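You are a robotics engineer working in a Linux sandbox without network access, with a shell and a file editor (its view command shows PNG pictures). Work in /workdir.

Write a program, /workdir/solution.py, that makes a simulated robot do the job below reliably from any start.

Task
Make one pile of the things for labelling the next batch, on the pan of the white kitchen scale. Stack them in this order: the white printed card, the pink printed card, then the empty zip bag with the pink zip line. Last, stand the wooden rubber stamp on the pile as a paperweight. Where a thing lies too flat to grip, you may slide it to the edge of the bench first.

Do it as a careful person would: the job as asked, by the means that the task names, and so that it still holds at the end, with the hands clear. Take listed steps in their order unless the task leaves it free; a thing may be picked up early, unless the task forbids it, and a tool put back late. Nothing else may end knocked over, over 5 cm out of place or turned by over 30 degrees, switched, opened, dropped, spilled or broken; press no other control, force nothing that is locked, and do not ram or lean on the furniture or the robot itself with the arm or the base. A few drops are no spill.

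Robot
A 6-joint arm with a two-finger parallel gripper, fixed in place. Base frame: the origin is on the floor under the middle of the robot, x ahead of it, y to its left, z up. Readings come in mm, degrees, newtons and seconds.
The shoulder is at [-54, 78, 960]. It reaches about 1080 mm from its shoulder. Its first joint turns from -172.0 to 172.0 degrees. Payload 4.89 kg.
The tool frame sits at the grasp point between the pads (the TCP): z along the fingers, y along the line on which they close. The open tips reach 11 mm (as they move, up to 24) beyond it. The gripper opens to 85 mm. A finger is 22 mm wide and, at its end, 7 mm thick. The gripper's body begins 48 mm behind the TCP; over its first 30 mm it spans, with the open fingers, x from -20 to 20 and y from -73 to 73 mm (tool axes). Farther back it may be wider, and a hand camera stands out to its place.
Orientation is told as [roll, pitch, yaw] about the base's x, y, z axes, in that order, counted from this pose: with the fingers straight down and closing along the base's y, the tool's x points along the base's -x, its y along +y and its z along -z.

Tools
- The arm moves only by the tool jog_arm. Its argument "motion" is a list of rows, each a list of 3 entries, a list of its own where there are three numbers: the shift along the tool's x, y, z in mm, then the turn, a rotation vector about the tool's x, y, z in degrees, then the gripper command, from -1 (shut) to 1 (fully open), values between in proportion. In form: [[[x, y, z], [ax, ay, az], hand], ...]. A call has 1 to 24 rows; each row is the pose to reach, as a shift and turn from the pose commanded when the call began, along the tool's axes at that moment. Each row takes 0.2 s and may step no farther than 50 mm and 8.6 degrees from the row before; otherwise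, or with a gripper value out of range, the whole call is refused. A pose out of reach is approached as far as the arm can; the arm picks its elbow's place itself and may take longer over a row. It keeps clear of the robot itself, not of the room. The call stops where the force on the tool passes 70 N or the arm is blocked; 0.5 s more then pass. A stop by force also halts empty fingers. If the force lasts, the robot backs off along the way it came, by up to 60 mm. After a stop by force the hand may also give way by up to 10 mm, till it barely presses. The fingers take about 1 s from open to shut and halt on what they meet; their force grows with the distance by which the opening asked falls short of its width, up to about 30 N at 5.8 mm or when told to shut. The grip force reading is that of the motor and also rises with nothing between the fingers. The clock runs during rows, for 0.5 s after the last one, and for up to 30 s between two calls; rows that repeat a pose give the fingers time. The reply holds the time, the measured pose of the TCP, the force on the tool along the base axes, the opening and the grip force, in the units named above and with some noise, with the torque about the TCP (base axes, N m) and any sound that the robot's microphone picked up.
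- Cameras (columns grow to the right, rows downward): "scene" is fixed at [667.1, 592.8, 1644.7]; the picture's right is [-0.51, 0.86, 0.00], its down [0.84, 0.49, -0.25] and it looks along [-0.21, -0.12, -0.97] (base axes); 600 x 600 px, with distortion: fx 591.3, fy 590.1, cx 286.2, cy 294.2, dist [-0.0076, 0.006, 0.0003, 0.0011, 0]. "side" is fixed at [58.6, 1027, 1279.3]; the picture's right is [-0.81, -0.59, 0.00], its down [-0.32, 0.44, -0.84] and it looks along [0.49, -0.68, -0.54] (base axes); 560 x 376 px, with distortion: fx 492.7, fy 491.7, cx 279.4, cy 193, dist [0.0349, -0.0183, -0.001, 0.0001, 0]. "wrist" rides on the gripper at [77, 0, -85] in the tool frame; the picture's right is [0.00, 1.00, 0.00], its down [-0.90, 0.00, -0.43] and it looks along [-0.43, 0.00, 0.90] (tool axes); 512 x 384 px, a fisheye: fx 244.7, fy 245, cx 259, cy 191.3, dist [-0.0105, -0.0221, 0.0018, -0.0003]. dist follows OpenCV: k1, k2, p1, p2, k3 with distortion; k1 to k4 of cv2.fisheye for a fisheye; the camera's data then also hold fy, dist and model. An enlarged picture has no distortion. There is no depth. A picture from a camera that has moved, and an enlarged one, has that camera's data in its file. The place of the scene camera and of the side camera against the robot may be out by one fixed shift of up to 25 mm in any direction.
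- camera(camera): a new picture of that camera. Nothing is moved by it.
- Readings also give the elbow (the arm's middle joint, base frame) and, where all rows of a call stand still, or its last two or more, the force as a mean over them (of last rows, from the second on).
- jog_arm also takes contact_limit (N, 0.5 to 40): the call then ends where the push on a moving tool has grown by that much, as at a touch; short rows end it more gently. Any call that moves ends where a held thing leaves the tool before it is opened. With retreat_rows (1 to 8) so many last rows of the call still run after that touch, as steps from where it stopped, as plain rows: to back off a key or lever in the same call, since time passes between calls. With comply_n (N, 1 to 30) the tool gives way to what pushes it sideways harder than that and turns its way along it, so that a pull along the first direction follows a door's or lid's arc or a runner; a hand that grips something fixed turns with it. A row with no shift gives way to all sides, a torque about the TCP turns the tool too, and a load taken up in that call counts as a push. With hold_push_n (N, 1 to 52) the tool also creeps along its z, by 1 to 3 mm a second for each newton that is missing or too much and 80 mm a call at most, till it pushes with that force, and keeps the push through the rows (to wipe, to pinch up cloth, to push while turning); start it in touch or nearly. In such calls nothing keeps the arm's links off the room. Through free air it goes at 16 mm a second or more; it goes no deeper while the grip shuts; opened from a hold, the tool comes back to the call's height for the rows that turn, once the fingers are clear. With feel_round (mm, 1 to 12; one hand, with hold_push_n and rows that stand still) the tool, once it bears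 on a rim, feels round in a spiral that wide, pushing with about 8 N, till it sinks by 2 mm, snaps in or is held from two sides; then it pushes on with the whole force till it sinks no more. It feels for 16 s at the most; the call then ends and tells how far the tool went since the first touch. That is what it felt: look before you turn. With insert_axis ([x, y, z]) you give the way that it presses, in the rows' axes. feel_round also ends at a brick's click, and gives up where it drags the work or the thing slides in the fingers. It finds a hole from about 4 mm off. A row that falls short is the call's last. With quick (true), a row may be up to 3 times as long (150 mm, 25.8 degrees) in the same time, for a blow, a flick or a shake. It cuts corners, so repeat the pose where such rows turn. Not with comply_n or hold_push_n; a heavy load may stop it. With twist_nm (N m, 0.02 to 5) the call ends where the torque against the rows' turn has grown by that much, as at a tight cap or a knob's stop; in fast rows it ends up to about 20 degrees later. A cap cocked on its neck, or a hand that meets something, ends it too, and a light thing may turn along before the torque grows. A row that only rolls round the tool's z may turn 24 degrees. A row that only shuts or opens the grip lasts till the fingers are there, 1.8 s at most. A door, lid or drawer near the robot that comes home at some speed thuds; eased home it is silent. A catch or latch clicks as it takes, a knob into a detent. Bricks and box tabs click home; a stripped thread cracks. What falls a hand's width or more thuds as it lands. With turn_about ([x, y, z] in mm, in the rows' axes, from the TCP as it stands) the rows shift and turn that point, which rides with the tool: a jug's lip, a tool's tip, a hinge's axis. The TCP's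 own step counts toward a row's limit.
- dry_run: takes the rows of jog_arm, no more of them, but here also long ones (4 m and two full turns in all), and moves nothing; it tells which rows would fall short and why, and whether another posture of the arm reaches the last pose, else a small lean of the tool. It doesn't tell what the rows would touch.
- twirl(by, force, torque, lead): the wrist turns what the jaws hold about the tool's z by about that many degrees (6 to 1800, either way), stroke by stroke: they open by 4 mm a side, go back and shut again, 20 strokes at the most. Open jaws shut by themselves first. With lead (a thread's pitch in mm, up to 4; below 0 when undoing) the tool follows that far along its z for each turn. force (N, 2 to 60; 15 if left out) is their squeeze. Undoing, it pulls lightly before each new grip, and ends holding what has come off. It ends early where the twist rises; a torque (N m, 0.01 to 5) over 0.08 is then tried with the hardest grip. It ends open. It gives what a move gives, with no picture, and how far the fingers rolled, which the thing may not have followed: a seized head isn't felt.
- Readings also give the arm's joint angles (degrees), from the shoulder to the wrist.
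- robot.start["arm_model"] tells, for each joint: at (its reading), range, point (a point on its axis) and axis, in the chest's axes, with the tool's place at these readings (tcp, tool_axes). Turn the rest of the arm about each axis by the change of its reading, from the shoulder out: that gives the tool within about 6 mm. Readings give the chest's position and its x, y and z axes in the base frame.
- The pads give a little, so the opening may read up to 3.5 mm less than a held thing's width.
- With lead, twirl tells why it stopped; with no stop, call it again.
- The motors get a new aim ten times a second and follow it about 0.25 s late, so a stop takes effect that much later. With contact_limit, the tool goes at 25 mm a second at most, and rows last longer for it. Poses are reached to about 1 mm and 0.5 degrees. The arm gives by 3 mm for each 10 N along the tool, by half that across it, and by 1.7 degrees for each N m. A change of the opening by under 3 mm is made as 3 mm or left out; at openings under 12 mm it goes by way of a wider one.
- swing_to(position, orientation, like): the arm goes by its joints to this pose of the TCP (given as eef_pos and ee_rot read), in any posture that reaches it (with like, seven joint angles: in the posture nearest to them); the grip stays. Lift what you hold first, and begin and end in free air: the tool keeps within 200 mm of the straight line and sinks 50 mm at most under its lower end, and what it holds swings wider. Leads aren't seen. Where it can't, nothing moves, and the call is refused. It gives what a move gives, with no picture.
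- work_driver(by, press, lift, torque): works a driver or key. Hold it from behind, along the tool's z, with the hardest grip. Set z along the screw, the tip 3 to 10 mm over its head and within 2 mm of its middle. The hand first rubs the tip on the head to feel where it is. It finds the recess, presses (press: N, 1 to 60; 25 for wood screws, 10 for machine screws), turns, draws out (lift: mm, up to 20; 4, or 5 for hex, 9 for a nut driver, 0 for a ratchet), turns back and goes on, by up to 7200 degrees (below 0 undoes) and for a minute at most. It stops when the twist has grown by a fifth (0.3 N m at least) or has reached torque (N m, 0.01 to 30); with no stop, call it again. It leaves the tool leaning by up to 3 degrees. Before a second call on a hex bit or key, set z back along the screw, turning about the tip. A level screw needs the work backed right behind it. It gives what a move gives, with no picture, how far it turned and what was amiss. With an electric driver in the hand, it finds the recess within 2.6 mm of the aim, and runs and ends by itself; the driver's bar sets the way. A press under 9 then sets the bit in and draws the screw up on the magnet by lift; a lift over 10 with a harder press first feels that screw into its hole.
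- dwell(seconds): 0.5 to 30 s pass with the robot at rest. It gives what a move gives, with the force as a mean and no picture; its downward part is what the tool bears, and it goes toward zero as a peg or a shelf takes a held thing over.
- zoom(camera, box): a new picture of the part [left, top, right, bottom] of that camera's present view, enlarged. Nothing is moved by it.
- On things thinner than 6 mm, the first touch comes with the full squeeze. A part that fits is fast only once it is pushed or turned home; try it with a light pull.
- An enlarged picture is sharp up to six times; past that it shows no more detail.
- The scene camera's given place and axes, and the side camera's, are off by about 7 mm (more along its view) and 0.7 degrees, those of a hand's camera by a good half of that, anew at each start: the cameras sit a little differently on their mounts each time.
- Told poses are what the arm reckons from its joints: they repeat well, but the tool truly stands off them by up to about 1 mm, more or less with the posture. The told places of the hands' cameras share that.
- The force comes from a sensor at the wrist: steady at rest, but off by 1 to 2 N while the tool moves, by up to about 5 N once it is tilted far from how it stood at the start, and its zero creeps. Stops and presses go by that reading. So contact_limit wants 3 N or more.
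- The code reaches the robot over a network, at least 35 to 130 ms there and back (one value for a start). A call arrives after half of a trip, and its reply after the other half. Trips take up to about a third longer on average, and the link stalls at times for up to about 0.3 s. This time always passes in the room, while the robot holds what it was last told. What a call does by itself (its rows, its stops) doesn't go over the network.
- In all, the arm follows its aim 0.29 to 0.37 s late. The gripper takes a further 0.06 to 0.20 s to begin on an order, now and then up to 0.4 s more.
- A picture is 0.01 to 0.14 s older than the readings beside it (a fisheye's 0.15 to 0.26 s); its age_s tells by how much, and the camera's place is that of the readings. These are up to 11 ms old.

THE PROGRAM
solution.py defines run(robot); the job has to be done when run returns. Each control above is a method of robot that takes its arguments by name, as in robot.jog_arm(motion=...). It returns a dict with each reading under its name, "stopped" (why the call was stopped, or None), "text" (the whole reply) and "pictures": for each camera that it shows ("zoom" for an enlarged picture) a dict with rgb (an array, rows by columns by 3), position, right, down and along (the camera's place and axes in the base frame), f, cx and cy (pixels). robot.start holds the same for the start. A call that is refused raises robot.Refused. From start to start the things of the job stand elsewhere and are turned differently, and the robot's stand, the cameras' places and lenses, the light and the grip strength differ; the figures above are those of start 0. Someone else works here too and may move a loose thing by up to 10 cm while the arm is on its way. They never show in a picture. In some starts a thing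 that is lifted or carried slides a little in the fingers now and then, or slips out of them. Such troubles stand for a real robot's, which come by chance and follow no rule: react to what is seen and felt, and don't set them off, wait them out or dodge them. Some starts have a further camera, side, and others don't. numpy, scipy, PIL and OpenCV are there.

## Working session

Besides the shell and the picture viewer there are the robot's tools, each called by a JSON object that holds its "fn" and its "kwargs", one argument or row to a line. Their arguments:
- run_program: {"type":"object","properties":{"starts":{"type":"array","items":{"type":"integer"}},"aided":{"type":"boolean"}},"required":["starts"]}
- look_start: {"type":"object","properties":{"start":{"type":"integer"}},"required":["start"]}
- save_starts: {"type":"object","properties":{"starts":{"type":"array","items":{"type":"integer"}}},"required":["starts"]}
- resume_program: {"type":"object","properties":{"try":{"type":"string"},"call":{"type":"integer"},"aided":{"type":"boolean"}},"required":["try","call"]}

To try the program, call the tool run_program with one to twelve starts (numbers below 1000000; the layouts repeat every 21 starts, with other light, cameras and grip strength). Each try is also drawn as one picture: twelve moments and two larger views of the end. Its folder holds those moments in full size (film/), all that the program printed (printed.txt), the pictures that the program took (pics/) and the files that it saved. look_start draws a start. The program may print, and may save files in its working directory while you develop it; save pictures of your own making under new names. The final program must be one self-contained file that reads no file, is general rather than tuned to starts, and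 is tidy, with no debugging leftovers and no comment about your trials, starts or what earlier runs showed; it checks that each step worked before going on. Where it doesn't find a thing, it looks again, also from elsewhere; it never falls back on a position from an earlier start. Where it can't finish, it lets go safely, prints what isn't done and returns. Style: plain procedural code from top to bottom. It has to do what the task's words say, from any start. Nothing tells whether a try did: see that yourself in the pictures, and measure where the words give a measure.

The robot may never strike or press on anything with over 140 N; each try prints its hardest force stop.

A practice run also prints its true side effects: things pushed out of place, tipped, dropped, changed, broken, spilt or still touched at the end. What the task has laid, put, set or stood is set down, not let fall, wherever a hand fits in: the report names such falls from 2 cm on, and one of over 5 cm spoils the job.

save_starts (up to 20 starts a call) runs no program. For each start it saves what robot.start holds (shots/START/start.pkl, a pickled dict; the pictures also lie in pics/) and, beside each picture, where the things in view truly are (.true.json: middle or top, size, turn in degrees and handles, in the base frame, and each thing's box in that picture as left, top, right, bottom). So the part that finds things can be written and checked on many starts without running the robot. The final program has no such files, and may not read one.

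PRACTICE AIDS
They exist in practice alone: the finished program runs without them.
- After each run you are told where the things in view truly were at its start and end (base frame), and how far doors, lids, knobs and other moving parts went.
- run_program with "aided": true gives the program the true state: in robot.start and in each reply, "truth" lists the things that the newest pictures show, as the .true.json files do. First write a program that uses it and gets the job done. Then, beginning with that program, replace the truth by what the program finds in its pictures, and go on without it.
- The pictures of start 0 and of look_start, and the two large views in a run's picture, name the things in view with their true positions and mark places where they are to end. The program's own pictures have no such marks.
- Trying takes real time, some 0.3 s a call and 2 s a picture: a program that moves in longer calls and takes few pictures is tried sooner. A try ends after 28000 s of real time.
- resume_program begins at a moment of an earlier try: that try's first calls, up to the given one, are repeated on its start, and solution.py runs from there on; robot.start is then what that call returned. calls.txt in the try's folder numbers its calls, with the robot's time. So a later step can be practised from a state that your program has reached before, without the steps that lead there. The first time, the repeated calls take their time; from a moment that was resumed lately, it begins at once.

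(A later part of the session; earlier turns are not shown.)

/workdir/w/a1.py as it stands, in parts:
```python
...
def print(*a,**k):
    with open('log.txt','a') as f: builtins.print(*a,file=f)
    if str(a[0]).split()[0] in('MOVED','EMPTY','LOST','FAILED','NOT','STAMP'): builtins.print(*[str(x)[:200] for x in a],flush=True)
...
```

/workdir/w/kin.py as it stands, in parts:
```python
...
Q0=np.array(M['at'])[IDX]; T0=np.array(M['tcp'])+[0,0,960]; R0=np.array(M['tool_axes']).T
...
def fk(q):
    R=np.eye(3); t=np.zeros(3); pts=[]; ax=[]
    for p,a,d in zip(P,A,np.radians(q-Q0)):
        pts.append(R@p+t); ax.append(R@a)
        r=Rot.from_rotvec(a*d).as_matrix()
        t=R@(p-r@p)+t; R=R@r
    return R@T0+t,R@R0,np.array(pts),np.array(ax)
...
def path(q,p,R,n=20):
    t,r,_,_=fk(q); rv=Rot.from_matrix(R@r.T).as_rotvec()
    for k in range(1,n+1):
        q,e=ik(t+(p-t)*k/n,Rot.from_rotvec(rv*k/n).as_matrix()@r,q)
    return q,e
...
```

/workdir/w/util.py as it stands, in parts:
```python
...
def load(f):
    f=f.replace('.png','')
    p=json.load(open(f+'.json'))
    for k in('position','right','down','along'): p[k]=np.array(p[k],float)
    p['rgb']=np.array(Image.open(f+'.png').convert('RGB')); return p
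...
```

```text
truly, at the end (base frame, mm): spare white card middle [725.0, 395.0, 739.0], its own corners [[662.0, 357.0, 739.0], [789.0, 356.0, 738.0], [789.0, 432.0, 738.0], [662.0, 433.0, 738.0]], 100% lying open; kitchen scale pan top [723.0, 395.0, 738.0], turned -90.0 degrees; batch card middle [728.0, 397.0, 739.0], its own corners [[665.0, 358.0, 739.0], [792.0, 359.0, 739.0], [791.0, 435.0, 739.0], [664.0, 434.0, 739.0]], 100% lying open; large zip bag middle [719.0, 395.0, 740.0], its own corners [[783.0, 352.0, 740.0], [783.0, 437.0, 741.0], [658.0, 438.0, 740.0], [658.0, 353.0, 740.0]], 100% lying open; rubber stamp middle [724.0, 392.0, 779.0], turned 176.0 degrees; kitchen scale middle [705.0, 395.0, 729.0], turned -90.0 degrees; kitchen scale tare button middle [619.0, 340.0, 739.0], slid to -0.0 (shut 0.0, open 2.0); spoon middle [705.0, 520.0, 729.0], turned 178.0 degrees; mixed cracker bag middle [700.0, 132.0, 887.0], turned -167.0 degrees; mixed cracker bag middle [679.0, 124.0, 827.0], turned -142.0 degrees; mixed cracker bag middle [771.0, 119.0, 890.0], turned 145.0 degrees; small yellow bowl middle [915.0, 375.0, 744.0], turned 0.0 degrees; mixed cracker bag middle [744.0, 120.0, 820.0], turned 154.0 degrees; mixed cracker bag middle [674.0, 87.0, 914.0], turned -171.0 degrees; mixed cracker bag middle [632.0, 88.0, 908.0], turned -110.0 degrees; mixed cracker bag middle [736.0, 91.0, 891.0], turned 18.0 degrees
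truly, parts that move: sealer timer dial turns from -120 (shut) to 120 (open) degrees: -85.7 at the start, -85.7 to -85.7 on the way, -85.7 at the end; sealer arm turns from -22 (shut) to 0 (open) degrees: -22 at the start, -22 to -22 on the way, -22 at the end; kitchen scale tare button slides from 0 (shut) to 2 (open) mm: -0 at the start, -0 to -0 on the way, -0 at the end
STOP stopped in row 12: the held thing left the tool; the commanded pose is now the measured one
EVENT let_go []
Done: the white card, the pink card and the zip bag lie on the pan, under the stamp.

start 30: the program ran to its end; ended at 165 s after 94 calls; force stops 0; side effects: none; picture: runs/015_start30/film.png
truly, at the start (base frame, mm): spare white card middle [540.0, 560.0, 722.0], its own corners [[479.0, 518.0, 720.0], [606.0, 527.0, 720.0], [601.0, 602.0, 720.0], [474.0, 593.0, 720.0]], 100% lying open; kitchen scale pan top [823.0, 395.0, 738.0], turned -90.0 degrees; batch card middle [540.0, 460.0, 722.0], its own corners [[477.0, 422.0, 720.0], [603.0, 422.0, 720.0], [603.0, 498.0, 720.0], [477.0, 498.0, 720.0]], 100% lying open; large zip bag middle [558.0, 680.0, 721.0], its own corners [[624.0, 640.0, 721.0], [621.0, 725.0, 721.0], [496.0, 720.0, 720.0], [499.0, 635.0, 720.0]], 100% lying open; rubber stamp middle [568.0, 196.0, 759.0], turned 21.0 degrees
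truly, at the end (base frame, mm): spare white card middle [827.0, 395.0, 739.0], its own corners [[763.0, 357.0, 739.0], [890.0, 357.0, 738.0], [890.0, 433.0, 738.0], [763.0, 433.0, 738.0]], 100% lying open; kitchen scale pan top [823.0, 395.0, 738.0], turned -90.0 degrees; batch card middle [826.0, 394.0, 739.0], its own corners [[761.0, 358.0, 739.0], [888.0, 355.0, 739.0], [890.0, 431.0, 739.0], [763.0, 434.0, 739.0]], 100% lying open; large zip bag middle [818.0, 395.0, 740.0], its own corners [[883.0, 353.0, 740.0], [883.0, 437.0, 740.0], [758.0, 438.0, 740.0], [758.0, 353.0, 740.0]], 100% lying open; rubber stamp middle [824.0, 396.0, 779.0], turned 23.0 degrees; kitchen scale middle [805.0, 395.0, 729.0], turned -90.0 degrees; kitchen scale tare button middle [719.0, 340.0, 739.0], slid to -0.0 (shut 0.0, open 2.0); spoon middle [805.0, 520.0, 729.0], turned 178.0 degrees; mixed cracker bag middle [800.0, 132.0, 887.0], turned -167.0 degrees; mixed cracker bag middle [779.0, 124.0, 827.0], turned -142.0 degrees; mixed cracker bag middle [871.0, 119.0, 890.0], turned 145.0 degrees; small yellow bowl middle [1015.0, 375.0, 744.0], turned 0.0 degrees; mixed cracker bag middle [844.0, 120.0, 820.0], turned 154.0 degrees; mixed cracker bag middle [774.0, 87.0, 914.0], turned -171.0 degrees; mixed cracker bag middle [732.0, 88.0, 908.0], turned -110.0 degrees; mixed cracker bag middle [836.0, 91.0, 891.0], turned 18.0 degrees
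truly, parts that move: sealer arm turns from -22 (shut) to 0 (open) degrees: -22 at the start, -22 to -22 on the way, -22 at the end; sealer timer dial turns from -120 (shut) to 120 (open) degrees: -85.7 at the start, -85.7 to -85.7 on the way, -85.7 at the end; kitchen scale tare button slides from 0 (shut) to 2 (open) mm: -0 at the start, -0 to -0 on the way, -0 at the end
Done: the white card, the pink card and the zip bag lie on the pan, under the stamp.
```

```bash
cd /workdir; cat > w/brief.py <<'E'
import sys,re
for d in sys.argv[1:]:
    print('==',d)
    for l in open(d+'/log.txt'):
        if re.match(r'>> (?!sight)|  (sight_sheet|scoop|lay|take_stamp|stand_stamp|is_sheet|spot_stamp|track_scale|calibrate|learn_sheets).* = (False|None)',l) or ('stopped' in l and 'as much as' not in l): print(l.rstrip()[:150])
E
python3 w/brief.py runs/015_start19 runs/015_start27 runs/015_start29; grep -n -A14 'stand_stamp \.\.' runs/015_start20/log.txt | cut -c1-200;  grep -B8 -A12 'held thing' runs/015_start29/log.txt | cut -c1-200
```

```text
== runs/015_start19
>> drag ('white card', [440.3, 609.2, 721.0], 3.88) [[[342.7, 609.2, 721.0], np.float64(0.0)]]
>> drag ('white card', [353.3, 608.0, 721.0], -0.5) [[[353.3, 608.0, 721.0], np.float64(-0.0)], [[342.7, 608.0, 721.0], np.float64(-0.0)]]
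>> scoop ('white card', [343.5, 607.1, 721.0], -0.79)
>> lay ('white card', [343.5, 607.1, 721.0], -0.79) 33.93
>> drag ('pink card', [440.0, 509.0, 721.0], -0.12) [[[342.7, 509.0, 721.0], np.float64(0.0)]]
>> scoop ('pink card', [342.6, 509.1, 721.0], -0.38)
>> lay ('pink card', [342.6, 509.1, 721.0], -0.38) 34.99
>> drag ('zip bag', [460.1, 729.1, 721.0], 1.79) [[[349.7, 729.1, 721.0], np.float64(0.0)]]
>> scoop ('zip bag', [351.5, 728.3, 721.0], 0.28)
>> lay ('zip bag', [351.5, 728.3, 721.0], 0.28) 22.13
>> take_stamp ..
>> stand_stamp ..
== runs/015_start27
>> drag ('white card', [439.1, 609.2, 721.0], 3.91) [[[341.7, 609.2, 721.0], np.float64(-0.0)]]
>> scoop ('white card', [345.3, 608.1, 721.0], 0.13)
>> lay ('white card', [345.3, 608.1, 721.0], 0.13) 31.23
>> drag ('pink card', [438.8, 509.4, 721.0], -0.15) [[[341.7, 509.4, 721.0], np.float64(-0.0)]]
>> drag ('pink card', [346.8, 509.3, 721.0], -0.83) [[[341.7, 509.3, 721.0], np.float64(0.0)]]
>> scoop ('pink card', [342.0, 509.1, 721.0], -0.35)
>> lay ('pink card', [342.0, 509.1, 721.0], -0.35) 34.71
>> drag ('zip bag', [458.9, 729.5, 721.0], 1.99) [[[348.7, 729.5, 721.0], np.float64(-0.0)]]
>> scoop ('zip bag', [349.9, 729.2, 721.0], 0.25)
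>> lay ('zip bag', [349.9, 729.2, 721.0], 0.25) 22.05
>> take_stamp ..
>> stand_stamp ..
== runs/015_start29
>> drag ('white card', [439.9, 560.5, 721.0], 3.56) [[[342.1, 561.3, 721.0], np.float64(-0.5)]]
>> scoop ('white card', [342.7, 560.7, 721.0], -0.3)
>> lay ('white card', [342.7, 560.7, 721.0], -0.3) 34.55
>> drag ('pink card', [440.2, 460.5, 721.0], -0.42) [[[440.2, 460.5, 721.0], np.float64(-0.5)], [[341.2, 461.4, 721.0], np.float64(-0.5)]]
>> scoop ('pink card', [340.5, 460.4, 721.0], -0.19)
>> lay ('pink card', [340.5, 460.4, 721.0], -0.19) 35.7
>> drag ('zip bag', [459.8, 680.5, 721.0], 1.61) [[[350.1, 681.4, 721.0], np.float64(-0.5)]]
>> scoop ('zip bag', [350.9, 680.8, 721.0], -0.8)
>> lay ('zip bag', [350.9, 680.8, 721.0], -0.8) 23.51
>> take_stamp ..
>> stand_stamp ..
   #87 t150.8 p [492.5, 377.2, 827.6] r [-0.1, -19.9, -0.6] F [1.4, -0.1, 0.2] o 0.0 26.4 22  stopped in row 12: the held thing left the tool; the com
  stand_stamp = False (0.0s)
>> let_go
>> take_stamp ..
>> stand_stamp ..
233:>> stand_stamp ..
234-   #87 t147.9 p [719.4, 392.5, 826.9] r [0.1, -20.0, 0.0] F [0.1, -1.0, -1.2] o 30.8 35.5 16   
235-        * true rubber stamp [602.0, 232.0, 759.0] -> [720.0, 394.0, 806.0] -4.0 6  
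236-   #88 camera {'camera': 'wrist'}
237-  outlines = [[[705.2, 394.8, 738.0], 0.17, 0.58]] (0.1s)
238-  track_scale = True (0.1s)
239-    scale [705.2, 394.8, 738.0] 0.17
240-   #89 t148.9 p [723.0, 395.0, 827.5] r [0.1, -20.0, 0.0] F [0.5, -0.9, -0.6] o 30.8 35.3 1   
241-        * true rubber stamp [720.0, 394.0, 806.0] -> [723.0, 397.0, 806.0] -4.0 6  
242-   #90 t151.4 p [722.6, 394.8, 800.5] r [0.1, -20.1, 0.0] F [0.4, -0.4, 0.9] o 30.8 35.1 12 {'contact_limit': 3} stopped in row 10: the force on the tool changed by as much as was asked; the comma
243-        * true rubber stamp [723.0, 397.0, 806.0] -> [723.0, 397.0, 779.0] -4.0 6  
244-   #91 t153.3 p [722.6, 394.9, 800.5] r [0.1, -20.1, 0.0] F [0.2, -0.5, 0.3] o 70.3 0.0 3   
245-        * true rubber stamp [723.0, 397.0, 779.0] -> [724.0, 401.0, 779.0] -6.0 0  
246-   #92 t154.9 p [702.4, 394.6, 856.9] r [0.1, -20.1, 0.0] F [1.1, -0.6, -0.4] o 70.3 0.2 5   
247-  stand_stamp = True (0.1s)
   #83 camera {'camera': 'wrist'}
  fit_stamp = [[490.6, 211.6, 720.0], 0.95] (0.0s)
  spot_stamp = [490.6, 211.6, 720.0] (0.0s)
   #84 t143.1 p [475.1, 212.1, 824.6] r [0.0, -20.0, -0.6] F [0.4, 0.0, 0.0] o 70.0 0.2 1   
   #85 t145.8 p [490.7, 211.1, 781.8] r [0.0, -20.0, -0.6] F [0.7, 0.2, 0.3] o 70.0 0.0 10 {'contact_limit': 5}  
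   #86 t147.9 p [490.6, 211.1, 782.0] r [-0.1, -20.0, -0.6] F [0.6, 0.2, 0.5] o 30.4 32.7 3   
  take_stamp = True (0.1s)
>> stand_stamp ..
   #87 t150.8 p [492.5, 377.2, 827.6] r [-0.1, -19.9, -0.6] F [1.4, -0.1, 0.2] o 0.0 26.4 22  stopped in row 12: the held thing left the tool; the commanded pose is now the measured on 
        * true rubber stamp [490.0, 211.0, 759.0] -> [495.0, 310.0, 759.0] 174.0 0  
  stand_stamp = False (0.0s)
>> let_go
   #88 t153.1 p [492.2, 377.4, 827.5] r [-0.1, -19.9, -0.6] F [0.9, -0.3, 0.1] o 70.8 0.0 3   
   #89 t154.9 p [475.1, 377.7, 874.8] r [-0.1, -19.9, -0.6] F [0.5, -0.3, -0.2] o 70.8 0.0 5   
  let_go = None (0.0s)
   #90 t156.4 p [448.0, 377.6, 904.1] r [-0.1, -19.9, -0.6] F [0.6, 0.1, -0.1] o 85.2 0.0 4   
   #91 t157.9 p [445.7, 212.3, 903.9] r [0.1, -20.2, -0.5] F [0.1, 0.3, 0.6] o 85.2 0.2 4   
   #92 camera {'camera': 'wrist'}
  fit_stamp = [[497.3, 309.0, 720.0], 0.94] (0.0s)
  spot_stamp = [497.3, 309.0, 720.0] (0.0s)
>> take_stamp ..
```

```bash
cd /workdir; grep -h '\* true' runs/01[45]_start*/log.txt | awk '{print $3,$4,$5}' | sed 's/\[.*//' | sort | uniq -c; for d in runs/015_start*; do echo $d $(awk '/>> take_stamp/{exit} /true rubber/{print}' $d/log.txt) ; grep 'true rubber' $d/log.txt | awk '{printf "%s/%s ", $(NF-1), $NF}'; echo; done; grep -A16 -m1 '>> drag' runs/015_start19/log.txt | cut -c1-220; grep -A10 -m1 ">> drag ('pink" runs/015_start27/log.txt | cut -c1-220
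```

```text
     85 batch card 
     90 large zip bag
     35 rubber stamp 
     89 spare white card
runs/015_start19
-4.0/0 -4.0/0 -4.0/0 
runs/015_start20
-4.0/6 -4.0/6 -4.0/6 -6.0/0 
runs/015_start21
-32.0/0 -32.0/0 
runs/015_start22
25.0/0 25.0/1 
runs/015_start23
79.0/0 79.0/0 
runs/015_start24
129.0/1 129.0/0 129.0/0 
runs/015_start25
118.0/0 118.0/0 
runs/015_start26
-39.0/0 -39.0/0 
runs/015_start27
-38.0/0 -38.0/0 -38.0/0 
runs/015_start28
-131.0/0 -131.0/0 -131.0/0 
runs/015_start29
174.0/0 175.0/4 175.0/4 
runs/015_start30
21.0/0 21.0/0 
>> drag ('white card', [440.3, 609.2, 721.0], 3.88) [[[342.7, 609.2, 721.0], np.float64(0.0)]]
   #18 t22.4 p [451.0, 610.4, 754.9] r [0.1, 0.2, -86.2] F [0.1, 0.2, -0.1] o 30.8 0.1 6   
   #19 t24.0 p [450.6, 610.1, 744.5] r [0.1, 0.2, -86.2] F [-0.6, 0.2, 0.7] o 30.8 0.1 6 {'contact_limit': 3} stopped in row 5: the force on the tool changed by as much as was asked; the commanded pos 
   #20 camera {'camera': 'wrist'}
   #21 t27.6 p [353.6, 609.3, 744.1] r [0.4, -0.3, -89.9] F [1.5, -0.1, 3.9] o 30.4 0.1 11 {'hold_push_n': 5}  
        * true spare white card [440.0, 610.0, 721.0] -> [354.0, 610.0, 720.0]   1.0 721.0
   #22 t28.7 p [353.3, 608.7, 761.9] r [0.2, -0.4, -89.8] F [0.1, 0.4, -0.1] o 30.1 0.0 2   
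  drag ('white card', [342.7, 609.2, 721.0], 0.0) = None (0.0s)
>> sight_sheet ('white card', [342.7, 609.2, 721.0], 0.0)
   #23 t30.8 p [342.1, 553.7, 870.4] r [-0.1, 0.2, -90.3] F [-0.4, 0.8, 0.0] o 30.1 0.1 7   
   #24 camera {'camera': 'wrist'}
  outlines = [[[353.3, 608.0, 721.0], -0.5, 0.95], [[439.9, 508.5, 721.0], -0.14, 0.85]] (0.1s)
   #25 zoom {'camera': 'wrist', 'box': [242, 84, 294, 134]}
  pinkness = -0.02 (0.0s)
  is_sheet ('white card', [342.7, 609.2, 721.0], 0.0) = True (0.0s)
  spot_sheet ('white card', [353.3, 608.0, 721.0], -0.5) = True (0.1s)
  sight_sheet ('white card', [353.3, 608.0, 721.0], -0.5) = True (0.1s)
>> drag ('pink card', [438.8, 509.4, 721.0], -0.15) [[[341.7, 509.4, 721.0], np.float64(-0.0)]]
   #39 t59.3 p [448.9, 509.3, 754.2] r [0.0, 0.1, -89.9] F [0.8, 0.5, -0.3] o 30.4 0.0 6   
   #40 t61.0 p [448.9, 509.4, 743.9] r [0.0, 0.1, -89.9] F [1.0, 0.6, 0.0] o 30.4 0.0 6 {'contact_limit': 3} stopped in row 5: the force on the tool changed by as much as was asked; the commanded pos 
   #41 camera {'camera': 'wrist'}
   #42 t63.9 p [352.5, 509.9, 743.8] r [0.3, -0.2, -90.3] F [2.6, 0.1, 4.3] o 30.1 0.0 11 {'hold_push_n': 5}  
        * true batch card [440.0, 510.0, 721.0] -> [348.0, 510.0, 720.0]   1.0 721.0
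   #43 t65.0 p [351.4, 509.4, 761.6] r [0.1, -0.3, -90.3] F [0.5, 0.2, -0.2] o 29.4 0.1 2   
  drag ('pink card', [341.7, 509.4, 721.0], -0.0) = None (0.0s)
>> sight_sheet ('pink card', [341.7, 509.4, 721.0], -0.0)
   #44 t67.0 p [342.3, 454.3, 869.6] r [0.2, -0.1, -89.8] F [1.3, 0.5, 0.4] o 29.4 0.1 7   
   #45 camera {'camera': 'wrist'}
```

```bash
cd /workdir; cat w/kin.py; python3 - <<'E'
import pickle
s=pickle.load(open('/workdir/shots/0/start.pkl','rb'))
print(s['arm_model'])
print([k for k in s])
E
```

```text
import numpy as np, pickle
from scipy.spatial.transform import Rotation as Rot
s=pickle.load(open('/workdir/shots/0/start.pkl','rb')); M=s['arm_model']
IDX=[0,1,3,4,5,6]
P=np.array(M['point'])[IDX]+[0,0,960]; A=np.array(M['axis'])[IDX]; A/=np.linalg.norm(A,axis=1)[:,None]
Q0=np.array(M['at'])[IDX]; T0=np.array(M['tcp'])+[0,0,960]; R0=np.array(M['tool_axes']).T
RANGE=np.array(M['range'])[IDX]
def fk(q):
    R=np.eye(3); t=np.zeros(3); pts=[]; ax=[]
    for p,a,d in zip(P,A,np.radians(q-Q0)):
        pts.append(R@p+t); ax.append(R@a)
        r=Rot.from_rotvec(a*d).as_matrix()
        t=R@(p-r@p)+t; R=R@r
    return R@T0+t,R@R0,np.array(pts),np.array(ax)
def ik(p,R,q):
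    q=q.copy()
    for i in range(100):
        t,r,pts,ax=fk(q)
        e=np.r_[p-t,300*Rot.from_matrix(R@r.T).as_rotvec()]
        if np.linalg.norm(e)<.05: break
        J=np.vstack([np.cross(ax,t-pts).T,300*ax.T])
        d=np.linalg.solve(J.T@J+25*np.eye(6),J.T@e)
        d*=min(1,.15/abs(d).max())
        q+=np.degrees(d)
    return q,np.linalg.norm(e)
def side(yaw,tilt,cam=1):
    y,t=np.radians([yaw,tilt])
    z=np.array([np.cos(y)*np.cos(t),np.sin(y)*np.cos(t),-np.sin(t)])
    x=cam*np.array([-np.sin(y),np.cos(y),0])
    return np.c_[x,np.cross(z,x),z]
def path(q,p,R,n=20):
    t,r,_,_=fk(q); rv=Rot.from_matrix(R@r.T).as_rotvec()
    for k in range(1,n+1):
        q,e=ik(t+(p-t)*k/n,Rot.from_rotvec(rv*k/n).as_matrix()@r,q)
    return q,e
if __name__=='__main__':
    np.set_printoptions(precision=0,suppress=True,linewidth=200)
    for cam in (1,-1):
      for p,yaw,tilt in [((x,y,720),yaw,tilt) for x,y in[(290,460),(290,780),(390,460),(390,780)] for yaw,tilt in [(0,15),(0,30),(30,10),(45,10)]]+[((x,y,750),yaw,tilt) for x,y in[(665,495),(765,395)] for yaw,tilt in [(0,30),(0,40),(30,40)]]:
        q,e=path(Q0,np.array([p[0],p[1],900.]),side(yaw,90,cam))
        q,e=path(q,np.array(p,float),side(yaw,tilt,cam))
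        t,r,pts,ax=fk(q)
        print(cam,p,yaw,tilt,q,round(e),'elb',pts[2],'w1',pts[3],'w2',pts[4],'wc',t-242*r[:,2])
{'at': [55.74, -3.48, 0.0, 112.42, 109.0, 90.05, 55.76], 'range': [[-170.0, 170.0], [-95.0, 112.0], [0.0, 0.0], [2.0, 164.0], [-66.0, 273.0], [-170.0, 170.0], [-175.0, 175.0]], 'point': [[60.0, 0.0, 0.0], [-54.1, 77.7, 0.0], [-54.1, 77.7, 0.0], [39.7, -17.4, 424.2], [248.4, 289.1, 297.0], [143.4, 360.6, 297.0], [199.9, 443.3, 197.1]], 'axis': [[0.0, 0.0, 1.0], [-0.8265, 0.5629, 0.0], [0.0, 0.0, 0.0], [-0.8265, 0.5629, 0.0], [0.8265, -0.5629, 0.0], [-0.5629, -0.8265, -0.001], [0.0013, 0.0003, -1.0]], 'slides': [False, False, False, False, False, False, False], 'tcp': [200.1, 443.3, 55.0], 'tool_axes': [[-1.0, 0.0003, -0.0013], [0.0003, 1.0, 0.0003], [0.0013, 0.0003, -1.0]]}
['stopped', 'text', 'time', 'eef_pos', 'ee_rot', 'force', 'torque', 'opening', 'finger_force', 'joint angles', 'elbow', 'chest position', 'chest axes', 'pictures', 'arm_model']
```

```bash
cd /workdir; cat > /tmp/k.py <<'E'
import sys; sys.path.insert(0,'/workdir/w')
from kin import *
np.set_printoptions(precision=0,suppress=True,linewidth=200)
FD=np.diag([-1.,1,-1])
def leaning(yaw,lean=0): return Rot.from_euler('yz',[-lean,yaw],degrees=True).as_matrix()@FD
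for x in (390,490):
  for y in (250,395,495,610):
    p=np.array([x,y,800.])
    q,e=path(Q0,p,leaning(0)); q,e=path(q,p,leaning(90)); q,e=path(q,p,leaning(179.9)); q1=q.copy()
    q,e=path(q,p,leaning(180,-45));q2=q.copy(); q,e=path(q,p-[0,0,18],leaning(180,-90))
    t,r,pts,ax=fk(q)
    print(p,q1,q2,q,round(e),'elb',pts[2],'w1',pts[3],'w2',pts[4],'w3',pts[5], r[:,0])
E
python3 /tmp/k.py
```

```text
[390. 250. 800.] [  18.   12.  137.  148.   90. -162.] [  31.   39.  153.  232.  111. -157.] [  40.   81.  128.  299.  130. -180.] 0 elb [ 376.  277. 1024.] w1 [230. 153. 682.] w2 [148. 250. 682.] w3 [248. 250. 782.] [-0.  0.  1.]
[390. 395. 800.] [  35.   22.  121.  143.   90. -145.] [  50.   36.  134.  203.  123. -140.] [  58.   75.  109.  274.  148. -180.] 0 elb [ 271.  352. 1073.] w1 [256. 328. 682.] w2 [148. 395. 682.] w3 [248. 395. 782.] [-0.  0.  1.]
[390. 495. 800.] [  43.   30.  107.  137.   90. -137.] [  57.   39.  119.  187.  126. -132.] [  64.   75.   94.  259.  154. -180.] 0 elb [ 231.  374. 1067.] w1 [263. 440. 682.] w2 [148. 495. 682.] w3 [248. 495. 782.] [-0.  0.  1.]
[390. 610. 800.] [  50.   40.   88.  128.   90. -129.] [  63.   46.  100.  170.  129. -126.] [  69.   81.   72.  242.  159. -180.] 0 elb [ 202.  395. 1029.] w1 [267. 565. 682.] w2 [148. 610. 682.] w3 [248. 610. 782.] [-0.  0.  1.]
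[490. 250. 800.] [  15.   20.  124.  144.   90. -165.] [  22.   38.  142.  223.  105. -164.] [  28.   78.  122.  290.  118. -180.] 0 elb [ 424.  199. 1051.] w1 [307. 138. 682.] w2 [248. 250. 682.] w3 [348. 250. 782.] [-0.  0.  1.]
[490. 395. 800.] [  29.   29.  109.  138.   90. -151.] [  40.   39.  125.  202.  117. -149.] [  47.   74.  105.  269.  137. -180.] 0 elb [ 336.  303. 1074.] w1 [340. 308. 682.] w2 [248. 395. 682.] w3 [348. 395. 782.] [-0.  0.  1.]
[490. 495. 800.] [  37.   36.   96.  132.   90. -143.] [  49.   43.  111.  188.  122. -141.] [  55.   76.   89.  255.  145. -180.] 0 elb [ 294.  340. 1061.] w1 [351. 421. 682.] w2 [248. 495. 682.] w3 [348. 495. 782.] [-0.  0.  1.]
[490. 610. 800.] [  44.   46.   77.  123.   90. -135.] [  55.   50.   93.  172.  126. -134.] [  61.   82.   67.  239.  151. -180.] 0 elb [ 260.  371. 1017.] w1 [359. 548. 682.] w2 [248. 610. 682.] w3 [348. 610. 782.] [-0.  0.  1.]
```

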